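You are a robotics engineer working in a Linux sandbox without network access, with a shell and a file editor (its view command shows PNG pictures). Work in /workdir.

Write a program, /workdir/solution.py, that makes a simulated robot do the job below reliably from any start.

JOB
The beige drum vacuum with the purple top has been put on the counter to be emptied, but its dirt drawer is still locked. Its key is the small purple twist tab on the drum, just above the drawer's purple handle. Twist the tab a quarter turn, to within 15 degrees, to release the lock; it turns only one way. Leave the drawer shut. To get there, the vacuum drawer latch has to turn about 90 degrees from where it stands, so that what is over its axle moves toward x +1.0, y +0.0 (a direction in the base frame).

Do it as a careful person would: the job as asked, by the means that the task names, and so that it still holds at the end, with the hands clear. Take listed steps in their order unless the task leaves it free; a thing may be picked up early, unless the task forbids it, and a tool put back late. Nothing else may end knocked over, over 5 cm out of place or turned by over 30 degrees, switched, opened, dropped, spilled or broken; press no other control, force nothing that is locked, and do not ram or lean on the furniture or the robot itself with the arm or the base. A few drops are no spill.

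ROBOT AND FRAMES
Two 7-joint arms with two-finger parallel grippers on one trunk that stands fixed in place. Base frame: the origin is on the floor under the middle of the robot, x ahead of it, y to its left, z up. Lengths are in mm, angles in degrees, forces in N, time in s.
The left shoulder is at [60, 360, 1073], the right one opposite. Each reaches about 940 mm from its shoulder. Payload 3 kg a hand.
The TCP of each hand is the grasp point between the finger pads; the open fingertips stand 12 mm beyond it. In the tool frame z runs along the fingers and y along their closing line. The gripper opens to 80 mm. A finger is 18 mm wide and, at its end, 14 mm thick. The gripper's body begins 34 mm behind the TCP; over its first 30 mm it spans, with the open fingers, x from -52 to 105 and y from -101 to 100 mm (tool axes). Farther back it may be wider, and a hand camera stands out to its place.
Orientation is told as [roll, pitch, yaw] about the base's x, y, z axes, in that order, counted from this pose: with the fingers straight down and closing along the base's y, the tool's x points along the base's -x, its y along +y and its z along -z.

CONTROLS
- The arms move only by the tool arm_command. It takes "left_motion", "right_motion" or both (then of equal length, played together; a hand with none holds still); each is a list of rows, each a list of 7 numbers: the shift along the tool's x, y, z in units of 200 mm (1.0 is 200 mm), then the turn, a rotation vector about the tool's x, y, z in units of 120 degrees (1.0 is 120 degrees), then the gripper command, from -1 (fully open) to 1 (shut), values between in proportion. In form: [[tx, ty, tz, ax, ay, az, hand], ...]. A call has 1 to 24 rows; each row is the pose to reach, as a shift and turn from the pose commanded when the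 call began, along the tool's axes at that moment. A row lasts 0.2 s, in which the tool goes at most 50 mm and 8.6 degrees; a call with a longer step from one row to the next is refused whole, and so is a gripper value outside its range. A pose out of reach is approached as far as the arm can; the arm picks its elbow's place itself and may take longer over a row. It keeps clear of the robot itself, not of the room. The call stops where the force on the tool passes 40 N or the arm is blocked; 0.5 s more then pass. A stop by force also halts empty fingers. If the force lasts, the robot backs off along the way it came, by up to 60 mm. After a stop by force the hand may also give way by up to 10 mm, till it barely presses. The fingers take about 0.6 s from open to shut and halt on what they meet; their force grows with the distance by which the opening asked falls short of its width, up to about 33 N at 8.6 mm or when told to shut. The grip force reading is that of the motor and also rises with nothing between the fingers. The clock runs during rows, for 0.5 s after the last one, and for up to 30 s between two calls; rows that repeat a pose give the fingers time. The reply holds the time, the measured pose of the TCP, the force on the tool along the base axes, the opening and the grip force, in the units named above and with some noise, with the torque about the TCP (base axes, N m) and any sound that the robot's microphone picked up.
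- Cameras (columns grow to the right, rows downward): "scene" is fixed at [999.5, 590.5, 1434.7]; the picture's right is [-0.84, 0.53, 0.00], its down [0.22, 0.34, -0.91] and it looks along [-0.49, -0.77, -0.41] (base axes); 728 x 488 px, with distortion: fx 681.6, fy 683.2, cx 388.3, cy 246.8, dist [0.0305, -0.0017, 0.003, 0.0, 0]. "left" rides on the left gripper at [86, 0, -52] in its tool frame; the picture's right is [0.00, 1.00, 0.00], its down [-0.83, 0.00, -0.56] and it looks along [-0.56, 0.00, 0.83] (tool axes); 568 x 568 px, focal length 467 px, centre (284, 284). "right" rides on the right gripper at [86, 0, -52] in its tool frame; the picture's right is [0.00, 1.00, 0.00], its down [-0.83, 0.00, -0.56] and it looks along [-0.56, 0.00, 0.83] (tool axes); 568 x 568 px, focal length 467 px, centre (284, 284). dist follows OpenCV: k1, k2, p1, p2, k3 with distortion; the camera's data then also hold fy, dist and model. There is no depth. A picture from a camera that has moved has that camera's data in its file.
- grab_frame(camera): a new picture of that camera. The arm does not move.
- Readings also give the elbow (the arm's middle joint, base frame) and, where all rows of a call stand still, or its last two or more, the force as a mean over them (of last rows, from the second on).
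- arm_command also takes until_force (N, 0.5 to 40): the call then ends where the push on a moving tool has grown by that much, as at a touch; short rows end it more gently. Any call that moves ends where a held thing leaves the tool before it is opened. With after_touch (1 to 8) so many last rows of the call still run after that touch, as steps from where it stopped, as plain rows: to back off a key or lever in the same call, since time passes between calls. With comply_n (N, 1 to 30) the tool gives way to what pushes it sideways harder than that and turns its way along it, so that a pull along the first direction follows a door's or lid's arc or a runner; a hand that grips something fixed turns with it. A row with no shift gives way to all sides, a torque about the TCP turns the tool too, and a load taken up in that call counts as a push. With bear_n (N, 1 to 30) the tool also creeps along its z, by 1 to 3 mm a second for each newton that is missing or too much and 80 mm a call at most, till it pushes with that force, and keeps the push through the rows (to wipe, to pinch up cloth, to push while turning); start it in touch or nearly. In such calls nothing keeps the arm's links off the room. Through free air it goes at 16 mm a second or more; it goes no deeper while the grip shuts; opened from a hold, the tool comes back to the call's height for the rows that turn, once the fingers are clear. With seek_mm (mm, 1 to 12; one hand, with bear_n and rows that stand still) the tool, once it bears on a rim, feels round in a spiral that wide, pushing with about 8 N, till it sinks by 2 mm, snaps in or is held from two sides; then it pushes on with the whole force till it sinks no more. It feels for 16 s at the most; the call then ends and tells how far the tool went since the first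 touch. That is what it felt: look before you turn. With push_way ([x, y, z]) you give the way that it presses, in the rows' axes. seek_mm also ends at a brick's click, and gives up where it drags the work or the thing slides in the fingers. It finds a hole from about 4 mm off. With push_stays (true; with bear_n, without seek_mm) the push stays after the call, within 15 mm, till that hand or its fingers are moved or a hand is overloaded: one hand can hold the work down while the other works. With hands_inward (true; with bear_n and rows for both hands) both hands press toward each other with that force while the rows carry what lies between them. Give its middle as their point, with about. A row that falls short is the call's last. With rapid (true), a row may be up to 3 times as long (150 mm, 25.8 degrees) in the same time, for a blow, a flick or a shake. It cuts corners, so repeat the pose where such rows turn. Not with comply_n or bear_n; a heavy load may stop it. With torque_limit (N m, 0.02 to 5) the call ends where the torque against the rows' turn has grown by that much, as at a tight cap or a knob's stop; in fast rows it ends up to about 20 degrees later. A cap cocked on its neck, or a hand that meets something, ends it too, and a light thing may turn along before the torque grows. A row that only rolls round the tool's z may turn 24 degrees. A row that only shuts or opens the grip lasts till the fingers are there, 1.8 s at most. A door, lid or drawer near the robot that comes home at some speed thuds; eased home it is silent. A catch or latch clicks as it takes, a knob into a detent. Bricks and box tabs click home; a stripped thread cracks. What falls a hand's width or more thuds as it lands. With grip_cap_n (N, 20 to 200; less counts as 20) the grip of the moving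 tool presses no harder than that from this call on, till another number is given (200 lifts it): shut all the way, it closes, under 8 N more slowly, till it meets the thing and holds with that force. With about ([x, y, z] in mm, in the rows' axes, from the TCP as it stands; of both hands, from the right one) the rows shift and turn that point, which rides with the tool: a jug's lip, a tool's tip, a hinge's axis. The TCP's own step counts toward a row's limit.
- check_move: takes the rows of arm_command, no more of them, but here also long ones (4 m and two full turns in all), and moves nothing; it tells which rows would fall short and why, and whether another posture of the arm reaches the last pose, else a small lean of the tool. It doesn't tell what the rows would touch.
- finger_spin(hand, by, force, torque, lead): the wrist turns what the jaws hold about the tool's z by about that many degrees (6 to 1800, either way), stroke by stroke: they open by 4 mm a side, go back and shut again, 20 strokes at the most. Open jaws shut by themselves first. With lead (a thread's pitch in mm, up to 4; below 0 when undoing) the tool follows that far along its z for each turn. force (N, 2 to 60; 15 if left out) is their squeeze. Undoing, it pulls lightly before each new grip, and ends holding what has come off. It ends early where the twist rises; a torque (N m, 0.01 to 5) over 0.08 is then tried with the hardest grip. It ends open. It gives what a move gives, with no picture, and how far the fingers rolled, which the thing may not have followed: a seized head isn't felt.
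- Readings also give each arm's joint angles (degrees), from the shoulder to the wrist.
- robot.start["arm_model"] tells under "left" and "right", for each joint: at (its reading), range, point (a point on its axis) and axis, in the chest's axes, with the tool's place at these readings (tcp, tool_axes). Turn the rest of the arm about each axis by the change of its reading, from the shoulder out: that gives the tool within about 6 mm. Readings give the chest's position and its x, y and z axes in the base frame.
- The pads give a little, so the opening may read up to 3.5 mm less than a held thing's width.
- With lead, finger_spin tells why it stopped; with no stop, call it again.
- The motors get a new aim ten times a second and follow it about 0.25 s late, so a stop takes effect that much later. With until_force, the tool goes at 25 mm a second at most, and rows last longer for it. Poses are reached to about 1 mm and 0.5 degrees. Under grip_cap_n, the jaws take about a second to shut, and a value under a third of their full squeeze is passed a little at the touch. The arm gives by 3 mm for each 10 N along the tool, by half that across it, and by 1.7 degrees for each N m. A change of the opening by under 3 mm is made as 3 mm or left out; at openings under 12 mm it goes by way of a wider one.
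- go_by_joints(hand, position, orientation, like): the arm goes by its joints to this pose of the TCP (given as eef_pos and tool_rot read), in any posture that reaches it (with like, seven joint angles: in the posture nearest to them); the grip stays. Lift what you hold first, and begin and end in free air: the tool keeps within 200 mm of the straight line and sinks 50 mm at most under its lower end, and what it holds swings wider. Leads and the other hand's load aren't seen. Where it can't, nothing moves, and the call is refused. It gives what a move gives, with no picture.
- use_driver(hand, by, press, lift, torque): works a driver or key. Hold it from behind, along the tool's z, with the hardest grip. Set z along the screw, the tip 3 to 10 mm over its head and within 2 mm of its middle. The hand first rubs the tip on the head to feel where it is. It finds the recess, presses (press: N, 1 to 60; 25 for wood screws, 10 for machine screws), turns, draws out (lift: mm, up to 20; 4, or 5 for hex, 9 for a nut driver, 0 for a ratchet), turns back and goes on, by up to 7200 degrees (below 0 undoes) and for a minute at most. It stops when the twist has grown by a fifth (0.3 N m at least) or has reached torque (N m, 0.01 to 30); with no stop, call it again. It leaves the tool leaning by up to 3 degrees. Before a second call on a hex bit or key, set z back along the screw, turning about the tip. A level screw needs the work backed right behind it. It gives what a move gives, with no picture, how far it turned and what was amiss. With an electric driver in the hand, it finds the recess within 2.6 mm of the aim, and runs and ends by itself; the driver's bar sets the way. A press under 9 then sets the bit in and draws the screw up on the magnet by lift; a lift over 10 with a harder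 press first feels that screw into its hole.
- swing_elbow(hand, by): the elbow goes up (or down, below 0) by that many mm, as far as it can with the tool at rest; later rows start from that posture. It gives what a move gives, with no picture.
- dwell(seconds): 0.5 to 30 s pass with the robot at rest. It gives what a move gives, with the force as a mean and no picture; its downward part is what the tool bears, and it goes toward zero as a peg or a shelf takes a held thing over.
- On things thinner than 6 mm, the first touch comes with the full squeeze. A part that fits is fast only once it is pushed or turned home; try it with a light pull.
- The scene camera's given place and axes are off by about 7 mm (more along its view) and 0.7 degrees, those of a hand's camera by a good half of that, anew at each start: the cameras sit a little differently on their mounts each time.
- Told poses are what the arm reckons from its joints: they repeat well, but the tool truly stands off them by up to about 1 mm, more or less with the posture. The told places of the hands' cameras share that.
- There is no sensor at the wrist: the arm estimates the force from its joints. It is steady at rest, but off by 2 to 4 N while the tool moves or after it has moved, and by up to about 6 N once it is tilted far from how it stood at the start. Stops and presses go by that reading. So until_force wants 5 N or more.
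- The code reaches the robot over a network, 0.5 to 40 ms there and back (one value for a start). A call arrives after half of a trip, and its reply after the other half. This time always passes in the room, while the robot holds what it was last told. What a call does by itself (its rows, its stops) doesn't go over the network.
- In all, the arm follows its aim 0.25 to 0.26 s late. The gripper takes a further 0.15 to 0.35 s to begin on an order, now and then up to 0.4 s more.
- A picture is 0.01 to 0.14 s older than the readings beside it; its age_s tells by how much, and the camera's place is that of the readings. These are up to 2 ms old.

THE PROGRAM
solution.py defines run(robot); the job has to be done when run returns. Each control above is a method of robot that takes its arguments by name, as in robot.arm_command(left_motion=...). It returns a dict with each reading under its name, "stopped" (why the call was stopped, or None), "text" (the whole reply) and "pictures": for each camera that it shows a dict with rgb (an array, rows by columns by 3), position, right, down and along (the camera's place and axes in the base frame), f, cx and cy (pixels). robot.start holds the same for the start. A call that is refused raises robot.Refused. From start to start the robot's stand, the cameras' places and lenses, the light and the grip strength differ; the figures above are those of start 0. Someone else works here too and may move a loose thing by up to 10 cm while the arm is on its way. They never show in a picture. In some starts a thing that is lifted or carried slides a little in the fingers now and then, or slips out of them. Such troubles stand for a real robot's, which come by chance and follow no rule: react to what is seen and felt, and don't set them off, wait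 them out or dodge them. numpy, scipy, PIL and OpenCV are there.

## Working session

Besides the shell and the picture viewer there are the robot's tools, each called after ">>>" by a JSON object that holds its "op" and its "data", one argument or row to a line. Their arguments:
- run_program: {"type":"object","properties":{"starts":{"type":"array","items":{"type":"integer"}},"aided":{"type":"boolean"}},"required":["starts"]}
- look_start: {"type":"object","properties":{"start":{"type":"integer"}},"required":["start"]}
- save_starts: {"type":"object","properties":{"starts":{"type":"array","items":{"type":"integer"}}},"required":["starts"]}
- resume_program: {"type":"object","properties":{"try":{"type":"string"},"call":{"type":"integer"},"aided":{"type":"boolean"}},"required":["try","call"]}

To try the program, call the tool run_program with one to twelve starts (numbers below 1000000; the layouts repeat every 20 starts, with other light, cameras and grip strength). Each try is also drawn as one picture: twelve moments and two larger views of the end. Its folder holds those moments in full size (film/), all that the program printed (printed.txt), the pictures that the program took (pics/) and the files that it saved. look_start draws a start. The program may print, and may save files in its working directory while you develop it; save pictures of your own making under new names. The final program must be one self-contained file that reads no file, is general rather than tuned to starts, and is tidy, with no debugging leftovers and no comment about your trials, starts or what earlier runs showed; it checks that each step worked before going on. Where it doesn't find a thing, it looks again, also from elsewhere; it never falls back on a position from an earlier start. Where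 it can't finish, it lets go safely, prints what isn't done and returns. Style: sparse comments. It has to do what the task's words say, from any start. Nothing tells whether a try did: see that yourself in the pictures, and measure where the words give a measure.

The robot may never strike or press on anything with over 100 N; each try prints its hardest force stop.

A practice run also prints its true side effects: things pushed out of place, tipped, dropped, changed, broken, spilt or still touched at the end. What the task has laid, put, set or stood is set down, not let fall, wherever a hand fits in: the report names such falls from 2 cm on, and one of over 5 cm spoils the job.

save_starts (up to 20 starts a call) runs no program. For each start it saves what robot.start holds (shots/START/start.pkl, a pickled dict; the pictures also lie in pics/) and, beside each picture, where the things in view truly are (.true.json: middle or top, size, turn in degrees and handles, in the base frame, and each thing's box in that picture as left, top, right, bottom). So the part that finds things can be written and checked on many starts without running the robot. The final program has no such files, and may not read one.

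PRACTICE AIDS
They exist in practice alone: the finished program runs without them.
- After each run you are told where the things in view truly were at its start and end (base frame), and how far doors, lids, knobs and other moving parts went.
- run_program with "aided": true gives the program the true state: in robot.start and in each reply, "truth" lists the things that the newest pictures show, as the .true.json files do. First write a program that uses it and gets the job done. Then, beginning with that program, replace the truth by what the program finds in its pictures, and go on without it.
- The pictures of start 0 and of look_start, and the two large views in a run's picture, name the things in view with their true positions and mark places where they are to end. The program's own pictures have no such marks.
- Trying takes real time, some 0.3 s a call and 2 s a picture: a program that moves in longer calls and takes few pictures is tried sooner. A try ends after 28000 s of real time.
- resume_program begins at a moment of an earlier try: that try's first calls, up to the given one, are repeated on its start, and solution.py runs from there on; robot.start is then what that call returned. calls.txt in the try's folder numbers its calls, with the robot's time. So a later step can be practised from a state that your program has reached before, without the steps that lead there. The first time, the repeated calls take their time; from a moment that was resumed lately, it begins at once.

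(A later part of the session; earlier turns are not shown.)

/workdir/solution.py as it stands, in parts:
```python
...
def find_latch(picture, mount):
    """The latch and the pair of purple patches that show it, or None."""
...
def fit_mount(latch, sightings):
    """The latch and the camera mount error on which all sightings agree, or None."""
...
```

>>> {"op": "run_program", "data": {
  "starts": [200,201,202,203,204,205,206,207,208,209,210,211]
}}

```text
start 200: the program ran to its end; ended at 84 s after 58 calls; force stops 0; side effects: none; picture: runs/011_start200/film.png
truly, at the start (base frame, mm): vacuum drawer latch middle [867.0, 0.0, 1047.0], turned to -0.0 degrees (shut 0.0, open 100.0)
truly, at the end (base frame, mm): vacuum drawer latch middle [845.0, 1.0, 1072.0], turned to 89.0 degrees (shut 0.0, open 100.0); vacuum dirt drawer middle [947.0, 1.0, 974.0], slid to 0.0 (shut 0.0, open 200.0); drum vacuum middle [1010.0, 0.0, 1078.0], turned -90.0 degrees; vacuum switch middle [967.0, -54.0, 1218.0], turned to -0.0 degrees (shut 0.0, open 36.0)
truly, parts that move: vacuum drawer latch turns from 0 (shut) to 100 (open) degrees: -0 at the start, -0 to 89 on the way, 89 at the end; vacuum switch turns from 0 (shut) to 36 (open) degrees: -0 at the start, -0 to -0 on the way, -0 at the end; vacuum dirt drawer slides from 0 (shut) to 200 (open) mm: 0 at the start, 0 to 0 on the way, 0 at the end
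Done: the tab is turned by 89 degrees and the drawer is shut.

start 201: the program ran to its end; ended at 83 s after 58 calls; force stops 0; side effects: none; picture: runs/011_start201/film.png
truly, at the start (base frame, mm): vacuum drawer latch middle [818.0, -50.0, 1047.0], turned to -0.0 degrees (shut 0.0, open 100.0)
truly, at the end (base frame, mm): vacuum drawer latch middle [795.0, -50.0, 1072.0], turned to 90.0 degrees (shut 0.0, open 100.0); vacuum dirt drawer middle [897.0, -50.0, 974.0], slid to 0.0 (shut 0.0, open 200.0); drum vacuum middle [960.0, -50.0, 1078.0], turned -90.0 degrees; vacuum switch middle [917.0, -105.0, 1218.0], turned to -0.0 degrees (shut 0.0, open 36.0)
truly, parts that move: vacuum drawer latch turns from 0 (shut) to 100 (open) degrees: -0 at the start, -0 to 90.1 on the way, 90 at the end; vacuum switch turns from 0 (shut) to 36 (open) degrees: -0 at the start, -0 to -0 on the way, -0 at the end; vacuum dirt drawer slides from 0 (shut) to 200 (open) mm: 0 at the start, 0 to 0 on the way, 0 at the end
Done: the tab is turned by 90 degrees and the drawer is shut.

start 202: the program ran to its end; ended at 84 s after 58 calls; force stops 0; side effects: none; picture: runs/011_start202/film.png
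truly, at the start (base frame, mm): vacuum drawer latch middle [817.0, 0.0, 1047.0], turned to -0.0 degrees (shut 0.0, open 100.0); vacuum switch middle [918.0, -55.0, 1218.0], turned to -0.0 degrees (shut 0.0, open 36.0); vacuum hose inlet middle [990.0, -62.0, 1215.0], turned to -0.0 degrees (shut -90.0, open 90.0); drum vacuum middle [960.0, 0.0, 1078.0], turned -90.0 degrees; vacuum dirt drawer middle [897.0, 0.0, 974.0], slid to 0.0 (shut 0.0, open 200.0)
truly, at the end (base frame, mm): vacuum drawer latch middle [795.0, 0.0, 1072.0], turned to 89.7 degrees (shut 0.0, open 100.0); vacuum dirt drawer middle [897.0, 0.0, 974.0], slid to 0.0 (shut 0.0, open 200.0); drum vacuum middle [960.0, 0.0, 1078.0], turned -90.0 degrees; vacuum switch middle [918.0, -55.0, 1218.0], turned to -0.0 degrees (shut 0.0, open 36.0); vacuum hose inlet middle [990.0, -62.0, 1215.0], turned to -0.0 degrees (shut -90.0, open 90.0)
truly, parts that move: vacuum drawer latch turns from 0 (shut) to 100 (open) degrees: -0 at the start, -0 to 89.7 on the way, 89.7 at the end; vacuum switch turns from 0 (shut) to 36 (open) degrees: -0 at the start, -0 to -0 on the way, -0 at the end; vacuum hose inlet turns from -90 (shut) to 90 (open) degrees: -0 at the start, -0 to -0 on the way, -0 at the end; vacuum dirt drawer slides from 0 (shut) to 200 (open) mm: 0 at the start, 0 to 0 on the way, 0 at the end
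Done: the tab is turned by 90 degrees and the drawer is shut.

start 203: the program ran to its end; ended at 85 s after 58 calls; force stops 0; side effects: none; picture: runs/011_start203/film.png
truly, at the start (base frame, mm): vacuum drawer latch middle [867.0, 0.0, 1047.0], turned to -0.0 degrees (shut 0.0, open 100.0); vacuum switch middle [968.0, -55.0, 1218.0], turned to -0.0 degrees (shut 0.0, open 36.0); vacuum dirt drawer middle [947.0, 0.0, 974.0], slid to 0.0 (shut 0.0, open 200.0)
truly, at the end (base frame, mm): vacuum drawer latch middle [845.0, 0.0, 1072.0], turned to 89.6 degrees (shut 0.0, open 100.0); vacuum dirt drawer middle [947.0, 0.0, 974.0], slid to 0.0 (shut 0.0, open 200.0); drum vacuum middle [1010.0, 0.0, 1078.0], turned -90.0 degrees; vacuum switch middle [968.0, -55.0, 1218.0], turned to -0.0 degrees (shut 0.0, open 36.0)
truly, parts that move: vacuum drawer latch turns from 0 (shut) to 100 (open) degrees: -0 at the start, -0 to 89.6 on the way, 89.6 at the end; vacuum switch turns from 0 (shut) to 36 (open) degrees: -0 at the start, -0 to -0 on the way, -0 at the end; vacuum dirt drawer slides from 0 (shut) to 200 (open) mm: 0 at the start, 0 to 0 on the way, 0 at the end
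Done: the tab is turned by 90 degrees and the drawer is shut.

start 204: the program ran to its end; ended at 83 s after 58 calls; force stops 0; side effects: none; picture: runs/011_start204/film.png
truly, at the start (base frame, mm): vacuum drawer latch middle [817.0, -50.0, 1047.0], turned to -0.0 degrees (shut 0.0, open 100.0); vacuum switch middle [918.0, -105.0, 1218.0], turned to -0.0 degrees (shut 0.0, open 36.0); vacuum dirt drawer middle [897.0, -50.0, 974.0], slid to 0.0 (shut 0.0, open 200.0); drum vacuum middle [960.0, -50.0, 1078.0], turned -90.0 degrees
truly, at the end (base frame, mm): vacuum drawer latch middle [795.0, -50.0, 1072.0], turned to 89.8 degrees (shut 0.0, open 100.0); vacuum dirt drawer middle [897.0, -50.0, 974.0], slid to 0.0 (shut 0.0, open 200.0); drum vacuum middle [960.0, -50.0, 1078.0], turned -90.0 degrees; vacuum switch middle [917.0, -105.0, 1218.0], turned to -0.0 degrees (shut 0.0, open 36.0)
truly, parts that move: vacuum drawer latch turns from 0 (shut) to 100 (open) degrees: -0 at the start, -0 to 89.8 on the way, 89.8 at the end; vacuum switch turns from 0 (shut) to 36 (open) degrees: -0 at the start, -0 to -0 on the way, -0 at the end; vacuum dirt drawer slides from 0 (shut) to 200 (open) mm: 0 at the start, 0 to 0 on the way, 0 at the end
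Done: the tab is turned by 90 degrees and the drawer is shut.

start 205: the program ran to its end; ended at 83 s after 58 calls; force stops 0; side effects: none; picture: runs/011_start205/film.png
truly, at the start (base frame, mm): vacuum drawer latch middle [817.0, 0.0, 1047.0], turned to -0.0 degrees (shut 0.0, open 100.0); vacuum switch middle [918.0, -55.0, 1218.0], turned to -0.0 degrees (shut 0.0, open 36.0); vacuum dirt drawer middle [897.0, 0.0, 974.0], slid to 0.0 (shut 0.0, open 200.0); drum vacuum middle [960.0, 0.0, 1078.0], turned -90.0 degrees; vacuum hose inlet middle [990.0, -62.0, 1215.0], turned to -0.0 degrees (shut -90.0, open 90.0)
truly, at the end (base frame, mm): vacuum drawer latch middle [795.0, 1.0, 1072.0], turned to 89.2 degrees (shut 0.0, open 100.0); vacuum dirt drawer middle [897.0, 1.0, 974.0], slid to 0.0 (shut 0.0, open 200.0); drum vacuum middle [960.0, 0.0, 1078.0], turned -90.0 degrees; vacuum switch middle [917.0, -54.0, 1218.0], turned to -0.0 degrees (shut 0.0, open 36.0); vacuum hose inlet middle [989.0, -62.0, 1215.0], turned to 0.0 degrees (shut -90.0, open 90.0)
truly, parts that move: vacuum drawer latch turns from 0 (shut) to 100 (open) degrees: -0 at the start, -0 to 89.2 on the way, 89.2 at the end; vacuum switch turns from 0 (shut) to 36 (open) degrees: -0 at the start, -0 to -0 on the way, -0 at the end; vacuum dirt drawer slides from 0 (shut) to 200 (open) mm: 0 at the start, 0 to 0 on the way, 0 at the end; vacuum hose inlet turns from -90 (shut) to 90 (open) degrees: -0 at the start, -0 to -0 on the way, 0 at the end
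Done: the tab is turned by 89 degrees and the drawer is shut.

start 206: the program ran to its end; ended at 82 s after 58 calls; force stops 0; side effects: none; picture: runs/011_start206/film.png
truly, at the start (base frame, mm): vacuum drawer latch middle [867.0, 0.0, 1047.0], turned to -0.0 degrees (shut 0.0, open 100.0); vacuum switch middle [968.0, -55.0, 1218.0], turned to -0.0 degrees (shut 0.0, open 36.0)
truly, at the end (base frame, mm): vacuum drawer latch middle [845.0, 0.0, 1072.0], turned to 89.3 degrees (shut 0.0, open 100.0); vacuum dirt drawer middle [947.0, 0.0, 974.0], slid to 0.0 (shut 0.0, open 200.0); drum vacuum middle [1010.0, 0.0, 1078.0], turned -90.0 degrees; vacuum switch middle [967.0, -55.0, 1218.0], turned to -0.0 degrees (shut 0.0, open 36.0); vacuum hose inlet middle [1040.0, -62.0, 1215.0], turned to -0.0 degrees (shut -90.0, open 90.0)
truly, parts that move: vacuum drawer latch turns from 0 (shut) to 100 (open) degrees: -0 at the start, -0 to 89.4 on the way, 89.3 at the end; vacuum switch turns from 0 (shut) to 36 (open) degrees: -0 at the start, -0 to -0 on the way, -0 at the end; vacuum dirt drawer slides from 0 (shut) to 200 (open) mm: 0 at the start, 0 to 0 on the way, 0 at the end; vacuum hose inlet turns from -90 (shut) to 90 (open) degrees: -0 at the start, -0 to -0 on the way, -0 at the end
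Done: the tab is turned by 89 degrees and the drawer is shut.

start 207: the program ran to its end; ended at 98 s after 68 calls; force stops 0; side effects: none; picture: runs/011_start207/film.png
truly, at the start (base frame, mm): vacuum drawer latch middle [818.0, -50.0, 1047.0], turned to -0.0 degrees (shut 0.0, open 100.0); vacuum switch middle [918.0, -105.0, 1218.0], turned to -0.0 degrees (shut 0.0, open 36.0)
truly, at the end (base frame, mm): vacuum drawer latch middle [795.0, -49.0, 1072.0], turned to 89.4 degrees (shut 0.0, open 100.0); vacuum dirt drawer middle [897.0, -49.0, 974.0], slid to 0.0 (shut 0.0, open 200.0); drum vacuum middle [960.0, -49.0, 1078.0], turned -90.0 degrees; vacuum switch middle [917.0, -104.0, 1218.0], turned to -0.0 degrees (shut 0.0, open 36.0)
truly, parts that move: vacuum drawer latch turns from 0 (shut) to 100 (open) degrees: -0 at the start, -0 to 89.4 on the way, 89.4 at the end; vacuum switch turns from 0 (shut) to 36 (open) degrees: -0 at the start, -0 to -0 on the way, -0 at the end; vacuum dirt drawer slides from 0 (shut) to 200 (open) mm: 0 at the start, 0 to 0 on the way, 0 at the end
Done: the tab is turned by 89 degrees and the drawer is shut.

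start 208: the program ran to its end; ended at 85 s after 58 calls; force stops 0; side effects: none; picture: runs/011_start208/film.png
truly, at the start (base frame, mm): vacuum drawer latch middle [817.0, 0.0, 1047.0], turned to -0.0 degrees (shut 0.0, open 100.0)
truly, at the end (base frame, mm): vacuum drawer latch middle [795.0, 0.0, 1072.0], turned to 89.5 degrees (shut 0.0, open 100.0); vacuum dirt drawer middle [897.0, 0.0, 974.0], slid to 0.0 (shut 0.0, open 200.0); drum vacuum middle [960.0, 0.0, 1078.0], turned -90.0 degrees; vacuum switch middle [918.0, -55.0, 1218.0], turned to -0.0 degrees (shut 0.0, open 36.0)
truly, parts that move: vacuum drawer latch turns from 0 (shut) to 100 (open) degrees: -0 at the start, -0 to 89.6 on the way, 89.5 at the end; vacuum switch turns from 0 (shut) to 36 (open) degrees: -0 at the start, -0 to -0 on the way, -0 at the end; vacuum dirt drawer slides from 0 (shut) to 200 (open) mm: 0 at the start, 0 to 0 on the way, 0 at the end
Done: the tab is turned by 90 degrees and the drawer is shut.

start 209: the program ran to its end; ended at 85 s after 58 calls; force stops 0; side effects: none; picture: runs/011_start209/film.png
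truly, at the start (base frame, mm): vacuum drawer latch middle [867.0, 0.0, 1047.0], turned to -0.0 degrees (shut 0.0, open 100.0); vacuum switch middle [968.0, -55.0, 1218.0], turned to -0.0 degrees (shut 0.0, open 36.0)
truly, at the end (base frame, mm): vacuum drawer latch middle [845.0, 0.0, 1072.0], turned to 89.3 degrees (shut 0.0, open 100.0); vacuum dirt drawer middle [947.0, 0.0, 974.0], slid to -0.0 (shut 0.0, open 200.0); drum vacuum middle [1010.0, 0.0, 1078.0], turned -90.0 degrees; vacuum switch middle [968.0, -55.0, 1218.0], turned to -0.0 degrees (shut 0.0, open 36.0)
truly, parts that move: vacuum drawer latch turns from 0 (shut) to 100 (open) degrees: -0 at the start, -0 to 89.4 on the way, 89.3 at the end; vacuum switch turns from 0 (shut) to 36 (open) degrees: -0 at the start, -0 to -0 on the way, -0 at the end; vacuum dirt drawer slides from 0 (shut) to 200 (open) mm: 0 at the start, 0 to 0 on the way, -0 at the end
Done: the tab is turned by 89 degrees and the drawer is shut.

start 210: the program ran to its end; ended at 88 s after 58 calls; force stops 0; side effects: none; picture: runs/011_start210/film.png
truly, at the start (base frame, mm): vacuum drawer latch middle [817.0, -50.0, 1047.0], turned to -0.0 degrees (shut 0.0, open 100.0)
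truly, at the end (base frame, mm): vacuum drawer latch middle [795.0, -50.0, 1072.0], turned to 89.2 degrees (shut 0.0, open 100.0); vacuum dirt drawer middle [897.0, -50.0, 974.0], slid to 0.0 (shut 0.0, open 200.0); drum vacuum middle [960.0, -50.0, 1078.0], turned -90.0 degrees; vacuum switch middle [918.0, -105.0, 1218.0], turned to -0.0 degrees (shut 0.0, open 36.0)
truly, parts that move: vacuum drawer latch turns from 0 (shut) to 100 (open) degrees: -0 at the start, -0 to 89.2 on the way, 89.2 at the end; vacuum switch turns from 0 (shut) to 36 (open) degrees: -0 at the start, -0 to -0 on the way, -0 at the end; vacuum dirt drawer slides from 0 (shut) to 200 (open) mm: 0 at the start, 0 to 0 on the way, 0 at the end
Done: the tab is turned by 89 degrees and the drawer is shut.

start 211: the program ran to its end; ended at 82 s after 58 calls; force stops 0; side effects: none; picture: runs/011_start211/film.png
truly, at the start (base frame, mm): vacuum drawer latch middle [817.0, 0.0, 1047.0], turned to -0.0 degrees (shut 0.0, open 100.0)
truly, at the end (base frame, mm): vacuum drawer latch middle [795.0, 0.0, 1072.0], turned to 89.2 degrees (shut 0.0, open 100.0); vacuum dirt drawer middle [897.0, 0.0, 974.0], slid to 0.0 (shut 0.0, open 200.0); drum vacuum middle [960.0, 0.0, 1078.0], turned -90.0 degrees; vacuum switch middle [917.0, -55.0, 1218.0], turned to -0.0 degrees (shut 0.0, open 36.0)
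truly, parts that move: vacuum drawer latch turns from 0 (shut) to 100 (open) degrees: -0 at the start, -0 to 89.2 on the way, 89.2 at the end; vacuum switch turns from 0 (shut) to 36 (open) degrees: -0 at the start, -0 to -0 on the way, -0 at the end; vacuum dirt drawer slides from 0 (shut) to 200 (open) mm: 0 at the start, 0 to 0 on the way, 0 at the end
Done: the tab is turned by 90 degrees and the drawer is shut.
```

```bash
cd /workdir && cut -c1-220 runs/011_start207/calls.txt; ls runs/011_start207/pics | grep png
```

```text
1 1.1 s dwell
2 3.0 s arm_command
3 5.3 s arm_command
4 6.8 s dwell
5 6.8 s grab_frame
6 8.8 s arm_command
7 10.3 s dwell
8 10.3 s grab_frame
9 13.2 s arm_command
10 14.7 s dwell
11 14.7 s grab_frame
12 17.8 s arm_command
13 19.3 s dwell
14 19.3 s grab_frame
15 22.5 s arm_command
16 24.1 s dwell
17 24.1 s grab_frame
18 26.1 s arm_command
19 27.6 s dwell
20 27.6 s grab_frame
21 29.6 s arm_command
22 31.2 s dwell
23 31.2 s grab_frame
24 32.2 s arm_command
25 33.8 s dwell
26 33.8 s grab_frame
27 33.9 s check_move
28 38.1 s arm_command
29 40.0 s arm_command
30 41.0 s dwell
31 44.8 s arm_command
32 45.7 s arm_command
33 47.0 s arm_command
34 48.6 s arm_command
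35 50.1 s dwell
36 50.2 s grab_frame
37 50.3 s check_move
38 54.2 s arm_command
39 56.0 s arm_command
40 57.0 s dwell
41 60.9 s arm_command
42 62.0 s arm_command
43 63.2 s arm_command
44 64.7 s arm_command
45 66.2 s dwell
46 66.3 s grab_frame
47 66.4 s check_move
48 69.5 s arm_command
49 71.5 s arm_command
50 72.5 s dwell
51 75.0 s arm_command
52 76.6 s arm_command
53 77.9 s arm_command
54 79.0 s arm_command
55 80.5 s dwell
56 80.6 s grab_frame
57 80.7 s check_move
58 83.8 s arm_command
59 85.5 s arm_command
60 86.5 s dwell
61 89.1 s arm_command
62 90.4 s arm_command
63 91.6 s arm_command
64 92.8 s arm_command
65 94.3 s dwell
66 94.3 s grab_frame
67 96.0 s arm_command
68 97.7 s arm_command
000_left.png
000_right.png
000_scene.png
006_right.png
010_right.png
013_right.png
017_right.png
021_right.png
024_right.png
028_right.png
031_right.png
044_right.png
056_right.png
069_right.png
081_right.png
```

View /workdir/runs/011_start207/film.png

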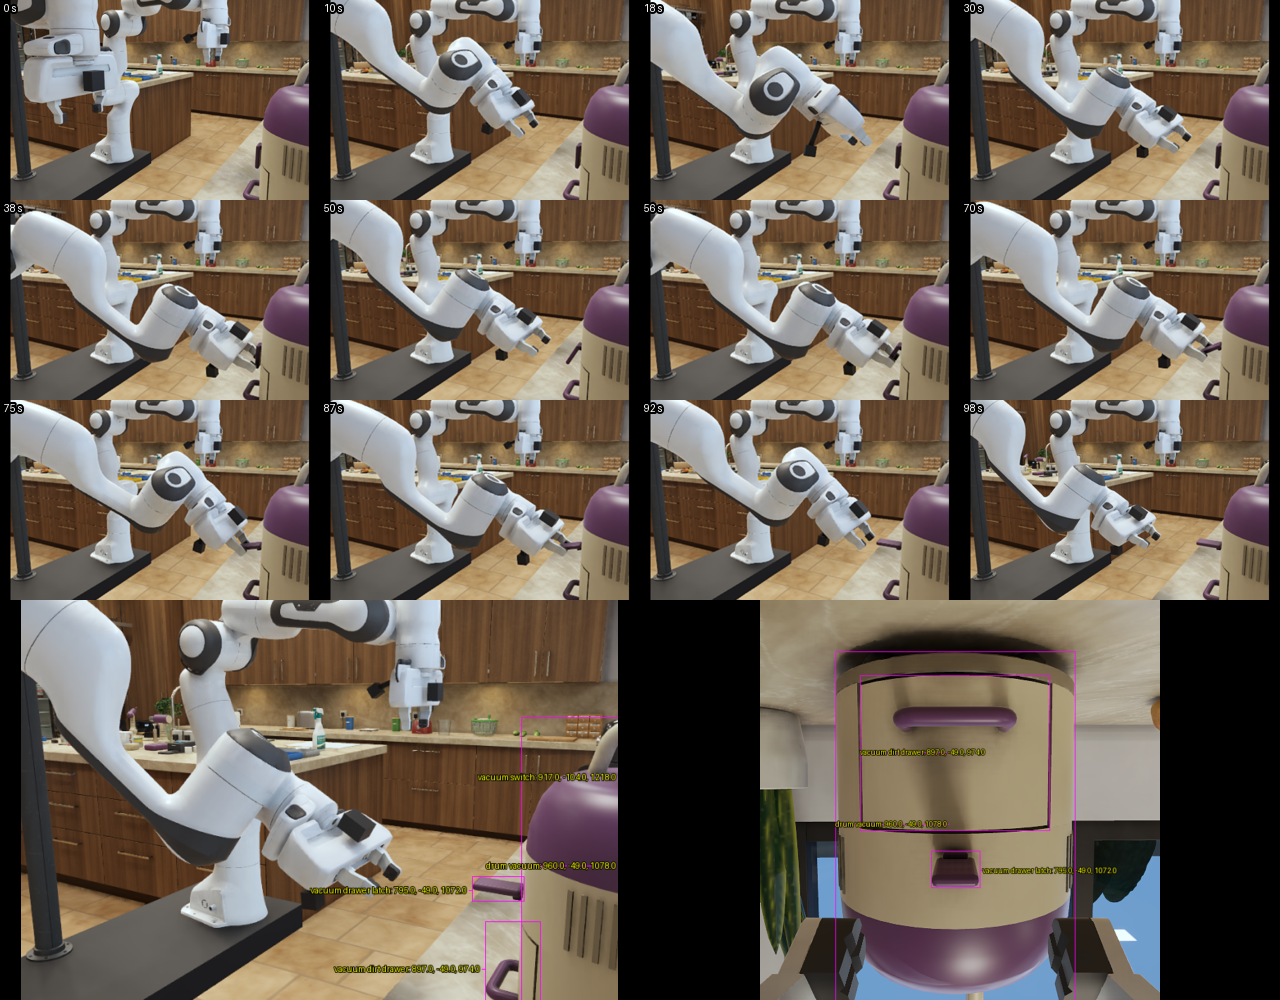

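```bash
cd /workdir && cat > dev/t2.py <<'EOF'
import sys, json, glob, numpy as np
from PIL import Image
sys.path.insert(0,'/workdir')
import solution as S
def load(f):
    j=json.load(open(f[:-4]+'.json'))
    return j, np.array(Image.open(f).convert('RGB'))
for d in sys.argv[1:]:
    fs=sorted(glob.glob(d+'/pics/*_right.png'))[1:]
    pics=[]
    for f in fs:
        j,rgb=load(f)
        if not pics and d==sys.argv[1]: print(j)
        p=dict(j); p['rgb']=rgb
        pics.append(p)
    try:
        r=[S.find_latch(p,S.MOUNT_NOMINAL) for p in pics[1:7]]
        l,m=S.fit_mount(r[-1][0],[x[1] for x in r])
        print(d,[round(S.find_latch(p,m)[0].angle,1) for p in pics[7:]])
    except Exception as e: print('err',repr(e))
EOF
python dev/t2.py runs/011_start207 runs/011_start200 runs/011_start201
```

```text
{'position': [462.1, -39.2, 1126.7], 'right': [0.0005, 1.0, 0.0028], 'down': [0.1894, -0.0029, 0.9819], 'along': [0.9819, 0.0, -0.1894], 'f': 467.1, 'cx': 284.0, 'cy': 284.0, 'age_s': 0.048}
runs/011_start207 [np.float64(2.8), np.float64(26.6), np.float64(57.5), np.float64(73.9), np.float64(89.3)]
runs/011_start200 [np.float64(2.3), np.float64(28.7), np.float64(58.6), np.float64(88.6)]
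runs/011_start201 [np.float64(2.0), np.float64(29.8), np.float64(59.7), np.float64(90.0)]
```

>>> {"op": "run_program", "data": {
  "starts": [312,1313,2314,3315,4316,5317,6318,7319,48151,162342,777777,905060]
}}

```text
start 312: the program ran to its end; ended at 81 s after 58 calls; force stops 0; side effects: none; picture: runs/012_start312/film.png
truly, at the start (base frame, mm): vacuum drawer latch middle [867.0, 0.0, 1047.0], turned to -0.0 degrees (shut 0.0, open 100.0)
truly, at the end (base frame, mm): vacuum drawer latch middle [845.0, 0.0, 1072.0], turned to 89.5 degrees (shut 0.0, open 100.0); vacuum dirt drawer middle [947.0, 0.0, 974.0], slid to 0.0 (shut 0.0, open 200.0); drum vacuum middle [1010.0, 0.0, 1078.0], turned -90.0 degrees; vacuum switch middle [967.0, -55.0, 1218.0], turned to -0.0 degrees (shut 0.0, open 36.0); vacuum hose inlet middle [1040.0, -62.0, 1215.0], turned to -0.0 degrees (shut -90.0, open 90.0)
truly, parts that move: vacuum drawer latch turns from 0 (shut) to 100 (open) degrees: -0 at the start, -0 to 89.5 on the way, 89.5 at the end; vacuum switch turns from 0 (shut) to 36 (open) degrees: -0 at the start, -0 to -0 on the way, -0 at the end; vacuum dirt drawer slides from 0 (shut) to 200 (open) mm: 0 at the start, 0 to 0 on the way, 0 at the end; vacuum hose inlet turns from -90 (shut) to 90 (open) degrees: -0 at the start, -0 to -0 on the way, -0 at the end
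Done: the tab is turned by 90 degrees and the drawer is shut.

start 1313: the program ran to its end; ended at 83 s after 58 calls; force stops 0; side effects: none; picture: runs/012_start1313/film.png
truly, at the start (base frame, mm): vacuum drawer latch middle [818.0, -50.0, 1047.0], turned to -0.0 degrees (shut 0.0, open 100.0); drum vacuum middle [960.0, -50.0, 1078.0], turned -90.0 degrees; vacuum dirt drawer middle [897.0, -50.0, 974.0], slid to 0.0 (shut 0.0, open 200.0)
truly, at the end (base frame, mm): vacuum drawer latch middle [795.0, -50.0, 1072.0], turned to 89.2 degrees (shut 0.0, open 100.0); vacuum dirt drawer middle [897.0, -50.0, 974.0], slid to 0.0 (shut 0.0, open 200.0); drum vacuum middle [960.0, -50.0, 1078.0], turned -90.0 degrees
truly, parts that move: vacuum drawer latch turns from 0 (shut) to 100 (open) degrees: -0 at the start, -0 to 89.3 on the way, 89.2 at the end; vacuum dirt drawer slides from 0 (shut) to 200 (open) mm: 0 at the start, 0 to 0 on the way, 0 at the end; vacuum switch turns from 0 (shut) to 36 (open) degrees: -0 at the start, -0 to -0 on the way, -0 at the end
Done: the tab is turned by 89 degrees and the drawer is shut.

start 2314: the program ran to its end; ended at 81 s after 58 calls; force stops 0; side effects: none; picture: runs/012_start2314/film.png
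truly, at the start (base frame, mm): vacuum drawer latch middle [817.0, 0.0, 1047.0], turned to -0.0 degrees (shut 0.0, open 100.0); vacuum switch middle [918.0, -55.0, 1218.0], turned to -0.0 degrees (shut 0.0, open 36.0); vacuum dirt drawer middle [897.0, 0.0, 974.0], slid to 0.0 (shut 0.0, open 200.0); vacuum hose inlet middle [990.0, -62.0, 1215.0], turned to -0.0 degrees (shut -90.0, open 90.0); drum vacuum middle [960.0, 0.0, 1078.0], turned -90.0 degrees
truly, at the end (base frame, mm): vacuum drawer latch middle [795.0, 0.0, 1072.0], turned to 89.6 degrees (shut 0.0, open 100.0); vacuum dirt drawer middle [897.0, 0.0, 974.0], slid to 0.0 (shut 0.0, open 200.0); drum vacuum middle [960.0, 0.0, 1078.0], turned -90.0 degrees; vacuum switch middle [918.0, -55.0, 1218.0], turned to -0.0 degrees (shut 0.0, open 36.0); vacuum hose inlet middle [990.0, -62.0, 1215.0], turned to 0.0 degrees (shut -90.0, open 90.0)
truly, parts that move: vacuum drawer latch turns from 0 (shut) to 100 (open) degrees: -0 at the start, -0 to 89.7 on the way, 89.6 at the end; vacuum switch turns from 0 (shut) to 36 (open) degrees: -0 at the start, -0 to -0 on the way, -0 at the end; vacuum dirt drawer slides from 0 (shut) to 200 (open) mm: 0 at the start, 0 to 0 on the way, 0 at the end; vacuum hose inlet turns from -90 (shut) to 90 (open) degrees: -0 at the start, -0 to -0 on the way, 0 at the end
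Done: the tab is turned by 89 degrees and the drawer is shut.

start 3315: the program ran to its end; ended at 84 s after 58 calls; force stops 0; side effects: none; picture: runs/012_start3315/film.png
truly, at the start (base frame, mm): vacuum drawer latch middle [817.0, -50.0, 1047.0], turned to -0.0 degrees (shut 0.0, open 100.0); vacuum switch middle [918.0, -105.0, 1218.0], turned to -0.0 degrees (shut 0.0, open 36.0)
truly, at the end (base frame, mm): vacuum drawer latch middle [795.0, -50.0, 1072.0], turned to 89.8 degrees (shut 0.0, open 100.0); vacuum dirt drawer middle [897.0, -50.0, 974.0], slid to 0.0 (shut 0.0, open 200.0); drum vacuum middle [960.0, -50.0, 1078.0], turned -90.0 degrees; vacuum switch middle [917.0, -105.0, 1218.0], turned to -0.0 degrees (shut 0.0, open 36.0); vacuum hose inlet middle [990.0, -112.0, 1215.0], turned to 0.0 degrees (shut -90.0, open 90.0)
truly, parts that move: vacuum drawer latch turns from 0 (shut) to 100 (open) degrees: -0 at the start, -0 to 89.8 on the way, 89.8 at the end; vacuum switch turns from 0 (shut) to 36 (open) degrees: -0 at the start, -0 to -0 on the way, -0 at the end; vacuum dirt drawer slides from 0 (shut) to 200 (open) mm: 0 at the start, 0 to 0 on the way, 0 at the end; vacuum hose inlet turns from -90 (shut) to 90 (open) degrees: -0 at the start, -0 to -0 on the way, 0 at the end
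Done: the tab is turned by 90 degrees and the drawer is shut.

start 4316: the program ran to its end; ended at 87 s after 58 calls; force stops 0; side effects: none; picture: runs/012_start4316/film.png
truly, at the start (base frame, mm): vacuum drawer latch middle [817.0, 0.0, 1047.0], turned to -0.0 degrees (shut 0.0, open 100.0); vacuum switch middle [918.0, -55.0, 1218.0], turned to -0.0 degrees (shut 0.0, open 36.0)
truly, at the end (base frame, mm): vacuum drawer latch middle [795.0, 0.0, 1072.0], turned to 89.7 degrees (shut 0.0, open 100.0); vacuum dirt drawer middle [897.0, 0.0, 974.0], slid to 0.0 (shut 0.0, open 200.0); drum vacuum middle [960.0, 0.0, 1078.0], turned -90.0 degrees; vacuum switch middle [917.0, -55.0, 1218.0], turned to -0.0 degrees (shut 0.0, open 36.0)
truly, parts that move: vacuum drawer latch turns from 0 (shut) to 100 (open) degrees: -0 at the start, -0 to 89.7 on the way, 89.7 at the end; vacuum switch turns from 0 (shut) to 36 (open) degrees: -0 at the start, -0 to -0 on the way, -0 at the end; vacuum dirt drawer slides from 0 (shut) to 200 (open) mm: 0 at the start, 0 to 0 on the way, 0 at the end
Done: the tab is turned by 90 degrees and the drawer is shut.

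start 5317: the program ran to its end; ended at 86 s after 58 calls; force stops 0; side effects: none; picture: runs/012_start5317/film.png
truly, at the start (base frame, mm): vacuum drawer latch middle [817.0, -50.0, 1047.0], turned to -0.0 degrees (shut 0.0, open 100.0); vacuum switch middle [918.0, -105.0, 1218.0], turned to -0.0 degrees (shut 0.0, open 36.0); vacuum hose inlet middle [990.0, -112.0, 1215.0], turned to -0.0 degrees (shut -90.0, open 90.0); vacuum dirt drawer middle [897.0, -50.0, 974.0], slid to 0.0 (shut 0.0, open 200.0)
truly, at the end (base frame, mm): vacuum drawer latch middle [795.0, -50.0, 1072.0], turned to 88.6 degrees (shut 0.0, open 100.0); vacuum dirt drawer middle [897.0, -50.0, 974.0], slid to 0.0 (shut 0.0, open 200.0); drum vacuum middle [960.0, -50.0, 1078.0], turned -90.0 degrees; vacuum switch middle [918.0, -105.0, 1218.0], turned to -0.0 degrees (shut 0.0, open 36.0); vacuum hose inlet middle [990.0, -112.0, 1215.0], turned to 0.0 degrees (shut -90.0, open 90.0)
truly, parts that move: vacuum drawer latch turns from 0 (shut) to 100 (open) degrees: -0 at the start, -0 to 88.6 on the way, 88.6 at the end; vacuum switch turns from 0 (shut) to 36 (open) degrees: -0 at the start, -0 to -0 on the way, -0 at the end; vacuum hose inlet turns from -90 (shut) to 90 (open) degrees: -0 at the start, -0 to -0 on the way, 0 at the end; vacuum dirt drawer slides from 0 (shut) to 200 (open) mm: 0 at the start, 0 to 0 on the way, 0 at the end
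Done: the tab is turned by 89 degrees and the drawer is shut.

start 6318: the program ran to its end; ended at 85 s after 58 calls; force stops 0; side effects: none; picture: runs/012_start6318/film.png
truly, at the start (base frame, mm): vacuum drawer latch middle [817.0, 0.0, 1047.0], turned to -0.0 degrees (shut 0.0, open 100.0); vacuum switch middle [918.0, -55.0, 1218.0], turned to -0.0 degrees (shut 0.0, open 36.0)
truly, at the end (base frame, mm): vacuum drawer latch middle [795.0, 0.0, 1072.0], turned to 89.8 degrees (shut 0.0, open 100.0); vacuum dirt drawer middle [897.0, 0.0, 974.0], slid to 0.0 (shut 0.0, open 200.0); vacuum switch middle [918.0, -55.0, 1218.0], turned to -0.0 degrees (shut 0.0, open 36.0); drum vacuum middle [960.0, 0.0, 1078.0], turned -90.0 degrees
truly, parts that move: vacuum drawer latch turns from 0 (shut) to 100 (open) degrees: -0 at the start, -0 to 89.9 on the way, 89.8 at the end; vacuum switch turns from 0 (shut) to 36 (open) degrees: -0 at the start, -0 to -0 on the way, -0 at the end; vacuum dirt drawer slides from 0 (shut) to 200 (open) mm: 0 at the start, 0 to 0 on the way, 0 at the end
Done: the tab is turned by 90 degrees and the drawer is shut.

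start 7319: the program ran to its end; ended at 85 s after 58 calls; force stops 0; side effects: none; picture: runs/012_start7319/film.png
truly, at the start (base frame, mm): vacuum drawer latch middle [817.0, 0.0, 1047.0], turned to -0.0 degrees (shut 0.0, open 100.0); vacuum switch middle [918.0, -55.0, 1218.0], turned to -0.0 degrees (shut 0.0, open 36.0)
truly, at the end (base frame, mm): vacuum drawer latch middle [795.0, 0.0, 1072.0], turned to 89.8 degrees (shut 0.0, open 100.0); vacuum dirt drawer middle [897.0, 0.0, 974.0], slid to 0.0 (shut 0.0, open 200.0); drum vacuum middle [960.0, 0.0, 1078.0], turned -90.0 degrees; vacuum switch middle [917.0, -55.0, 1218.0], turned to -0.0 degrees (shut 0.0, open 36.0)
truly, parts that move: vacuum drawer latch turns from 0 (shut) to 100 (open) degrees: -0 at the start, -0 to 89.8 on the way, 89.8 at the end; vacuum switch turns from 0 (shut) to 36 (open) degrees: -0 at the start, -0 to -0 on the way, -0 at the end; vacuum dirt drawer slides from 0 (shut) to 200 (open) mm: 0 at the start, 0 to 0 on the way, 0 at the end
Done: the tab is turned by 89 degrees and the drawer is shut.

start 48151: the program ran to its end; ended at 81 s after 58 calls; force stops 0; side effects: none; picture: runs/012_start48151/film.png
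truly, at the start (base frame, mm): vacuum drawer latch middle [817.0, 0.0, 1047.0], turned to -0.0 degrees (shut 0.0, open 100.0); vacuum switch middle [918.0, -55.0, 1218.0], turned to -0.0 degrees (shut 0.0, open 36.0); vacuum dirt drawer middle [897.0, 0.0, 974.0], slid to 0.0 (shut 0.0, open 200.0); drum vacuum middle [960.0, 0.0, 1078.0], turned -90.0 degrees
truly, at the end (base frame, mm): vacuum drawer latch middle [795.0, 0.0, 1073.0], turned to 90.4 degrees (shut 0.0, open 100.0); vacuum dirt drawer middle [897.0, 0.0, 974.0], slid to 0.0 (shut 0.0, open 200.0); drum vacuum middle [960.0, 0.0, 1078.0], turned -90.0 degrees; vacuum switch middle [917.0, -55.0, 1218.0], turned to -0.0 degrees (shut 0.0, open 36.0); vacuum hose inlet middle [990.0, -62.0, 1215.0], turned to -0.0 degrees (shut -90.0, open 90.0)
truly, parts that move: vacuum drawer latch turns from 0 (shut) to 100 (open) degrees: -0 at the start, -0 to 90.4 on the way, 90.4 at the end; vacuum switch turns from 0 (shut) to 36 (open) degrees: -0 at the start, -0 to -0 on the way, -0 at the end; vacuum dirt drawer slides from 0 (shut) to 200 (open) mm: 0 at the start, 0 to 0 on the way, 0 at the end; vacuum hose inlet turns from -90 (shut) to 90 (open) degrees: -0 at the start, -0 to -0 on the way, -0 at the end
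Done: the tab is turned by 90 degrees and the drawer is shut.

start 162342: the program ran to its end; ended at 86 s after 58 calls; force stops 0; side effects: none; picture: runs/012_start162342/film.png
truly, at the start (base frame, mm): vacuum drawer latch middle [817.0, 0.0, 1047.0], turned to -0.0 degrees (shut 0.0, open 100.0); vacuum switch middle [918.0, -55.0, 1218.0], turned to -0.0 degrees (shut 0.0, open 36.0); vacuum hose inlet middle [990.0, -62.0, 1215.0], turned to -0.0 degrees (shut -90.0, open 90.0); drum vacuum middle [960.0, 0.0, 1078.0], turned -90.0 degrees; vacuum dirt drawer middle [897.0, 0.0, 974.0], slid to 0.0 (shut 0.0, open 200.0)
truly, at the end (base frame, mm): vacuum drawer latch middle [795.0, 1.0, 1072.0], turned to 90.0 degrees (shut 0.0, open 100.0); vacuum dirt drawer middle [897.0, 1.0, 974.0], slid to 0.0 (shut 0.0, open 200.0); drum vacuum middle [960.0, 0.0, 1078.0], turned -90.0 degrees; vacuum switch middle [917.0, -55.0, 1218.0], turned to -0.0 degrees (shut 0.0, open 36.0); vacuum hose inlet middle [990.0, -62.0, 1215.0], turned to -0.0 degrees (shut -90.0, open 90.0)
truly, parts that move: vacuum drawer latch turns from 0 (shut) to 100 (open) degrees: -0 at the start, -0 to 90 on the way, 90 at the end; vacuum switch turns from 0 (shut) to 36 (open) degrees: -0 at the start, -0 to -0 on the way, -0 at the end; vacuum hose inlet turns from -90 (shut) to 90 (open) degrees: -0 at the start, -0 to -0 on the way, -0 at the end; vacuum dirt drawer slides from 0 (shut) to 200 (open) mm: 0 at the start, 0 to 0 on the way, 0 at the end
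Done: the tab is turned by 90 degrees and the drawer is shut.

start 777777: the program ran to its end; ended at 85 s after 58 calls; force stops 0; side effects: none; picture: runs/012_start777777/film.png
truly, at the start (base frame, mm): vacuum drawer latch middle [817.0, -50.0, 1047.0], turned to -0.0 degrees (shut 0.0, open 100.0); vacuum switch middle [918.0, -105.0, 1218.0], turned to -0.0 degrees (shut 0.0, open 36.0); vacuum hose inlet middle [990.0, -112.0, 1215.0], turned to -0.0 degrees (shut -90.0, open 90.0)
truly, at the end (base frame, mm): vacuum drawer latch middle [795.0, -50.0, 1072.0], turned to 89.4 degrees (shut 0.0, open 100.0); vacuum dirt drawer middle [897.0, -50.0, 974.0], slid to 0.0 (shut 0.0, open 200.0); drum vacuum middle [960.0, -50.0, 1078.0], turned -90.0 degrees; vacuum switch middle [917.0, -105.0, 1218.0], turned to -0.0 degrees (shut 0.0, open 36.0); vacuum hose inlet middle [990.0, -112.0, 1215.0], turned to -0.0 degrees (shut -90.0, open 90.0)
truly, parts that move: vacuum drawer latch turns from 0 (shut) to 100 (open) degrees: -0 at the start, -0 to 89.4 on the way, 89.4 at the end; vacuum switch turns from 0 (shut) to 36 (open) degrees: -0 at the start, -0 to -0 on the way, -0 at the end; vacuum hose inlet turns from -90 (shut) to 90 (open) degrees: -0 at the start, -0 to -0 on the way, -0 at the end; vacuum dirt drawer slides from 0 (shut) to 200 (open) mm: 0 at the start, 0 to 0 on the way, 0 at the end
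Done: the tab is turned by 90 degrees and the drawer is shut.

start 905060: the program ran to its end; ended at 86 s after 58 calls; force stops 0; side effects: none; picture: runs/012_start905060/film.png
truly, at the start (base frame, mm): vacuum drawer latch middle [867.0, 0.0, 1047.0], turned to -0.0 degrees (shut 0.0, open 100.0); vacuum switch middle [968.0, -55.0, 1218.0], turned to -0.0 degrees (shut 0.0, open 36.0); drum vacuum middle [1010.0, 0.0, 1078.0], turned -90.0 degrees; vacuum dirt drawer middle [947.0, 0.0, 974.0], slid to 0.0 (shut 0.0, open 200.0)
truly, at the end (base frame, mm): vacuum drawer latch middle [845.0, 1.0, 1072.0], turned to 89.6 degrees (shut 0.0, open 100.0); vacuum dirt drawer middle [947.0, 1.0, 974.0], slid to 0.0 (shut 0.0, open 200.0); drum vacuum middle [1010.0, 1.0, 1078.0], turned -90.0 degrees; vacuum switch middle [967.0, -54.0, 1218.0], turned to -0.0 degrees (shut 0.0, open 36.0)
truly, parts that move: vacuum drawer latch turns from 0 (shut) to 100 (open) degrees: -0 at the start, -0 to 89.7 on the way, 89.6 at the end; vacuum switch turns from 0 (shut) to 36 (open) degrees: -0 at the start, -0 to -0 on the way, -0 at the end; vacuum dirt drawer slides from 0 (shut) to 200 (open) mm: 0 at the start, 0 to 0 on the way, 0 at the end
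Done: the tab is turned by 90 degrees and the drawer is shut.
```

View /workdir/runs/012_start905060/film.png

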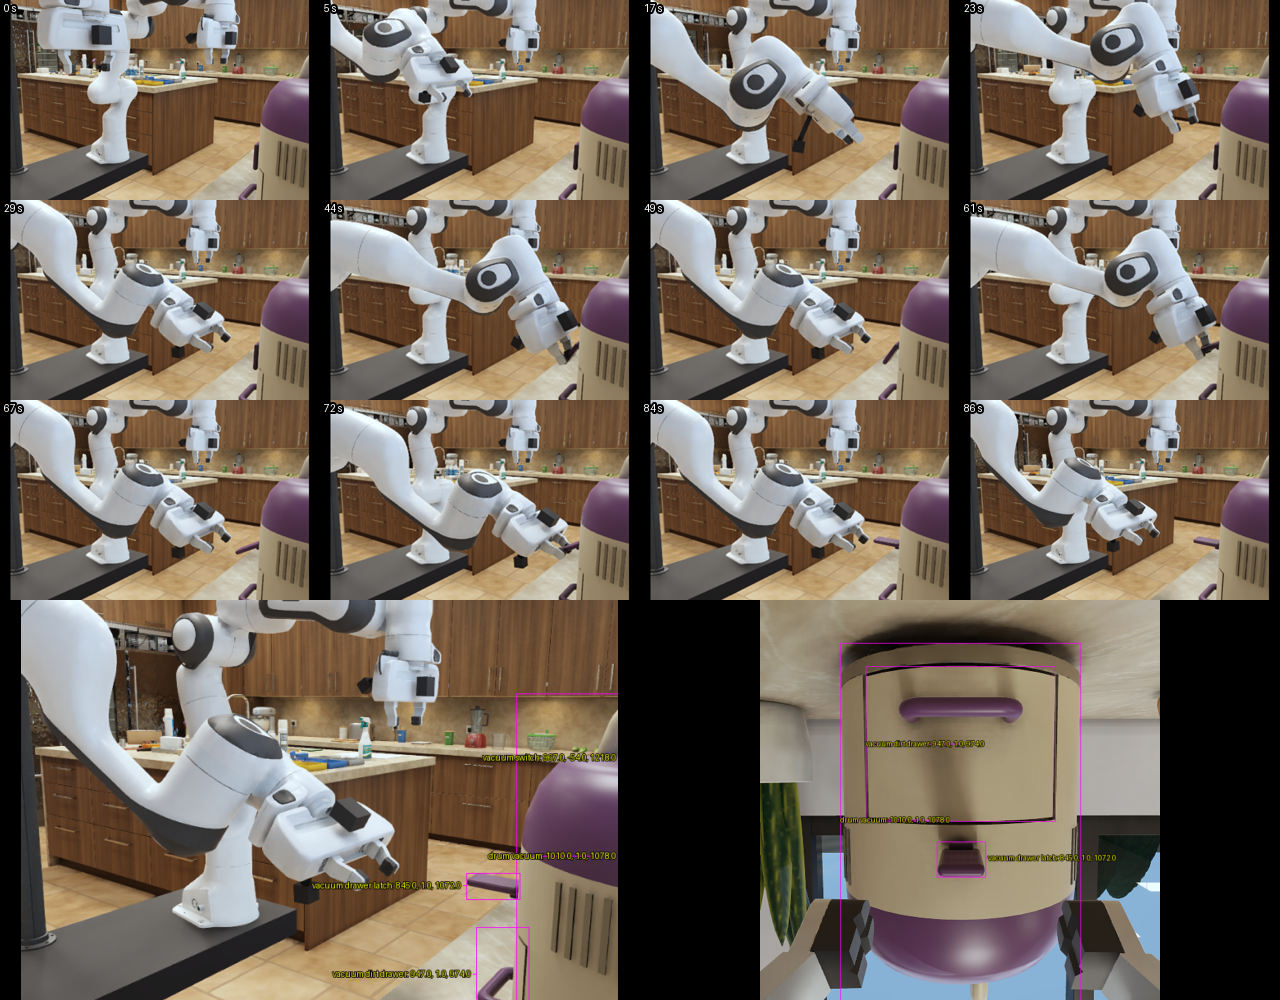

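```bash
cd /workdir && md5sum solution.py dev/final.py runs/012_start905060/solution.py runs/011_start200/solution.py; grep -n "#" solution.py
```

```text
5677955a0a55f989179f01bf029cedc7  solution.py
5677955a0a55f989179f01bf029cedc7  dev/final.py
5677955a0a55f989179f01bf029cedc7  runs/012_start905060/solution.py
5677955a0a55f989179f01bf029cedc7  runs/011_start200/solution.py
22:# Vacuum frame: origin in the middle of the axle, x into the drum, y along the axle, z up.
32:# Poses are given for the right hand and mirrored for the left.
34:# (TCP, pitch, yaw)
39:# (pitch, yaw, roll about the line of sight, distance from the camera to VIEW_CENTRE)
43:# (wrist pitch at the pinch, longest stroke); above a pitch of -30 the gripper nears the drum.
46:# Camera mount error: shift (mm), turn (degrees), and the bias of colour edges (px).
```

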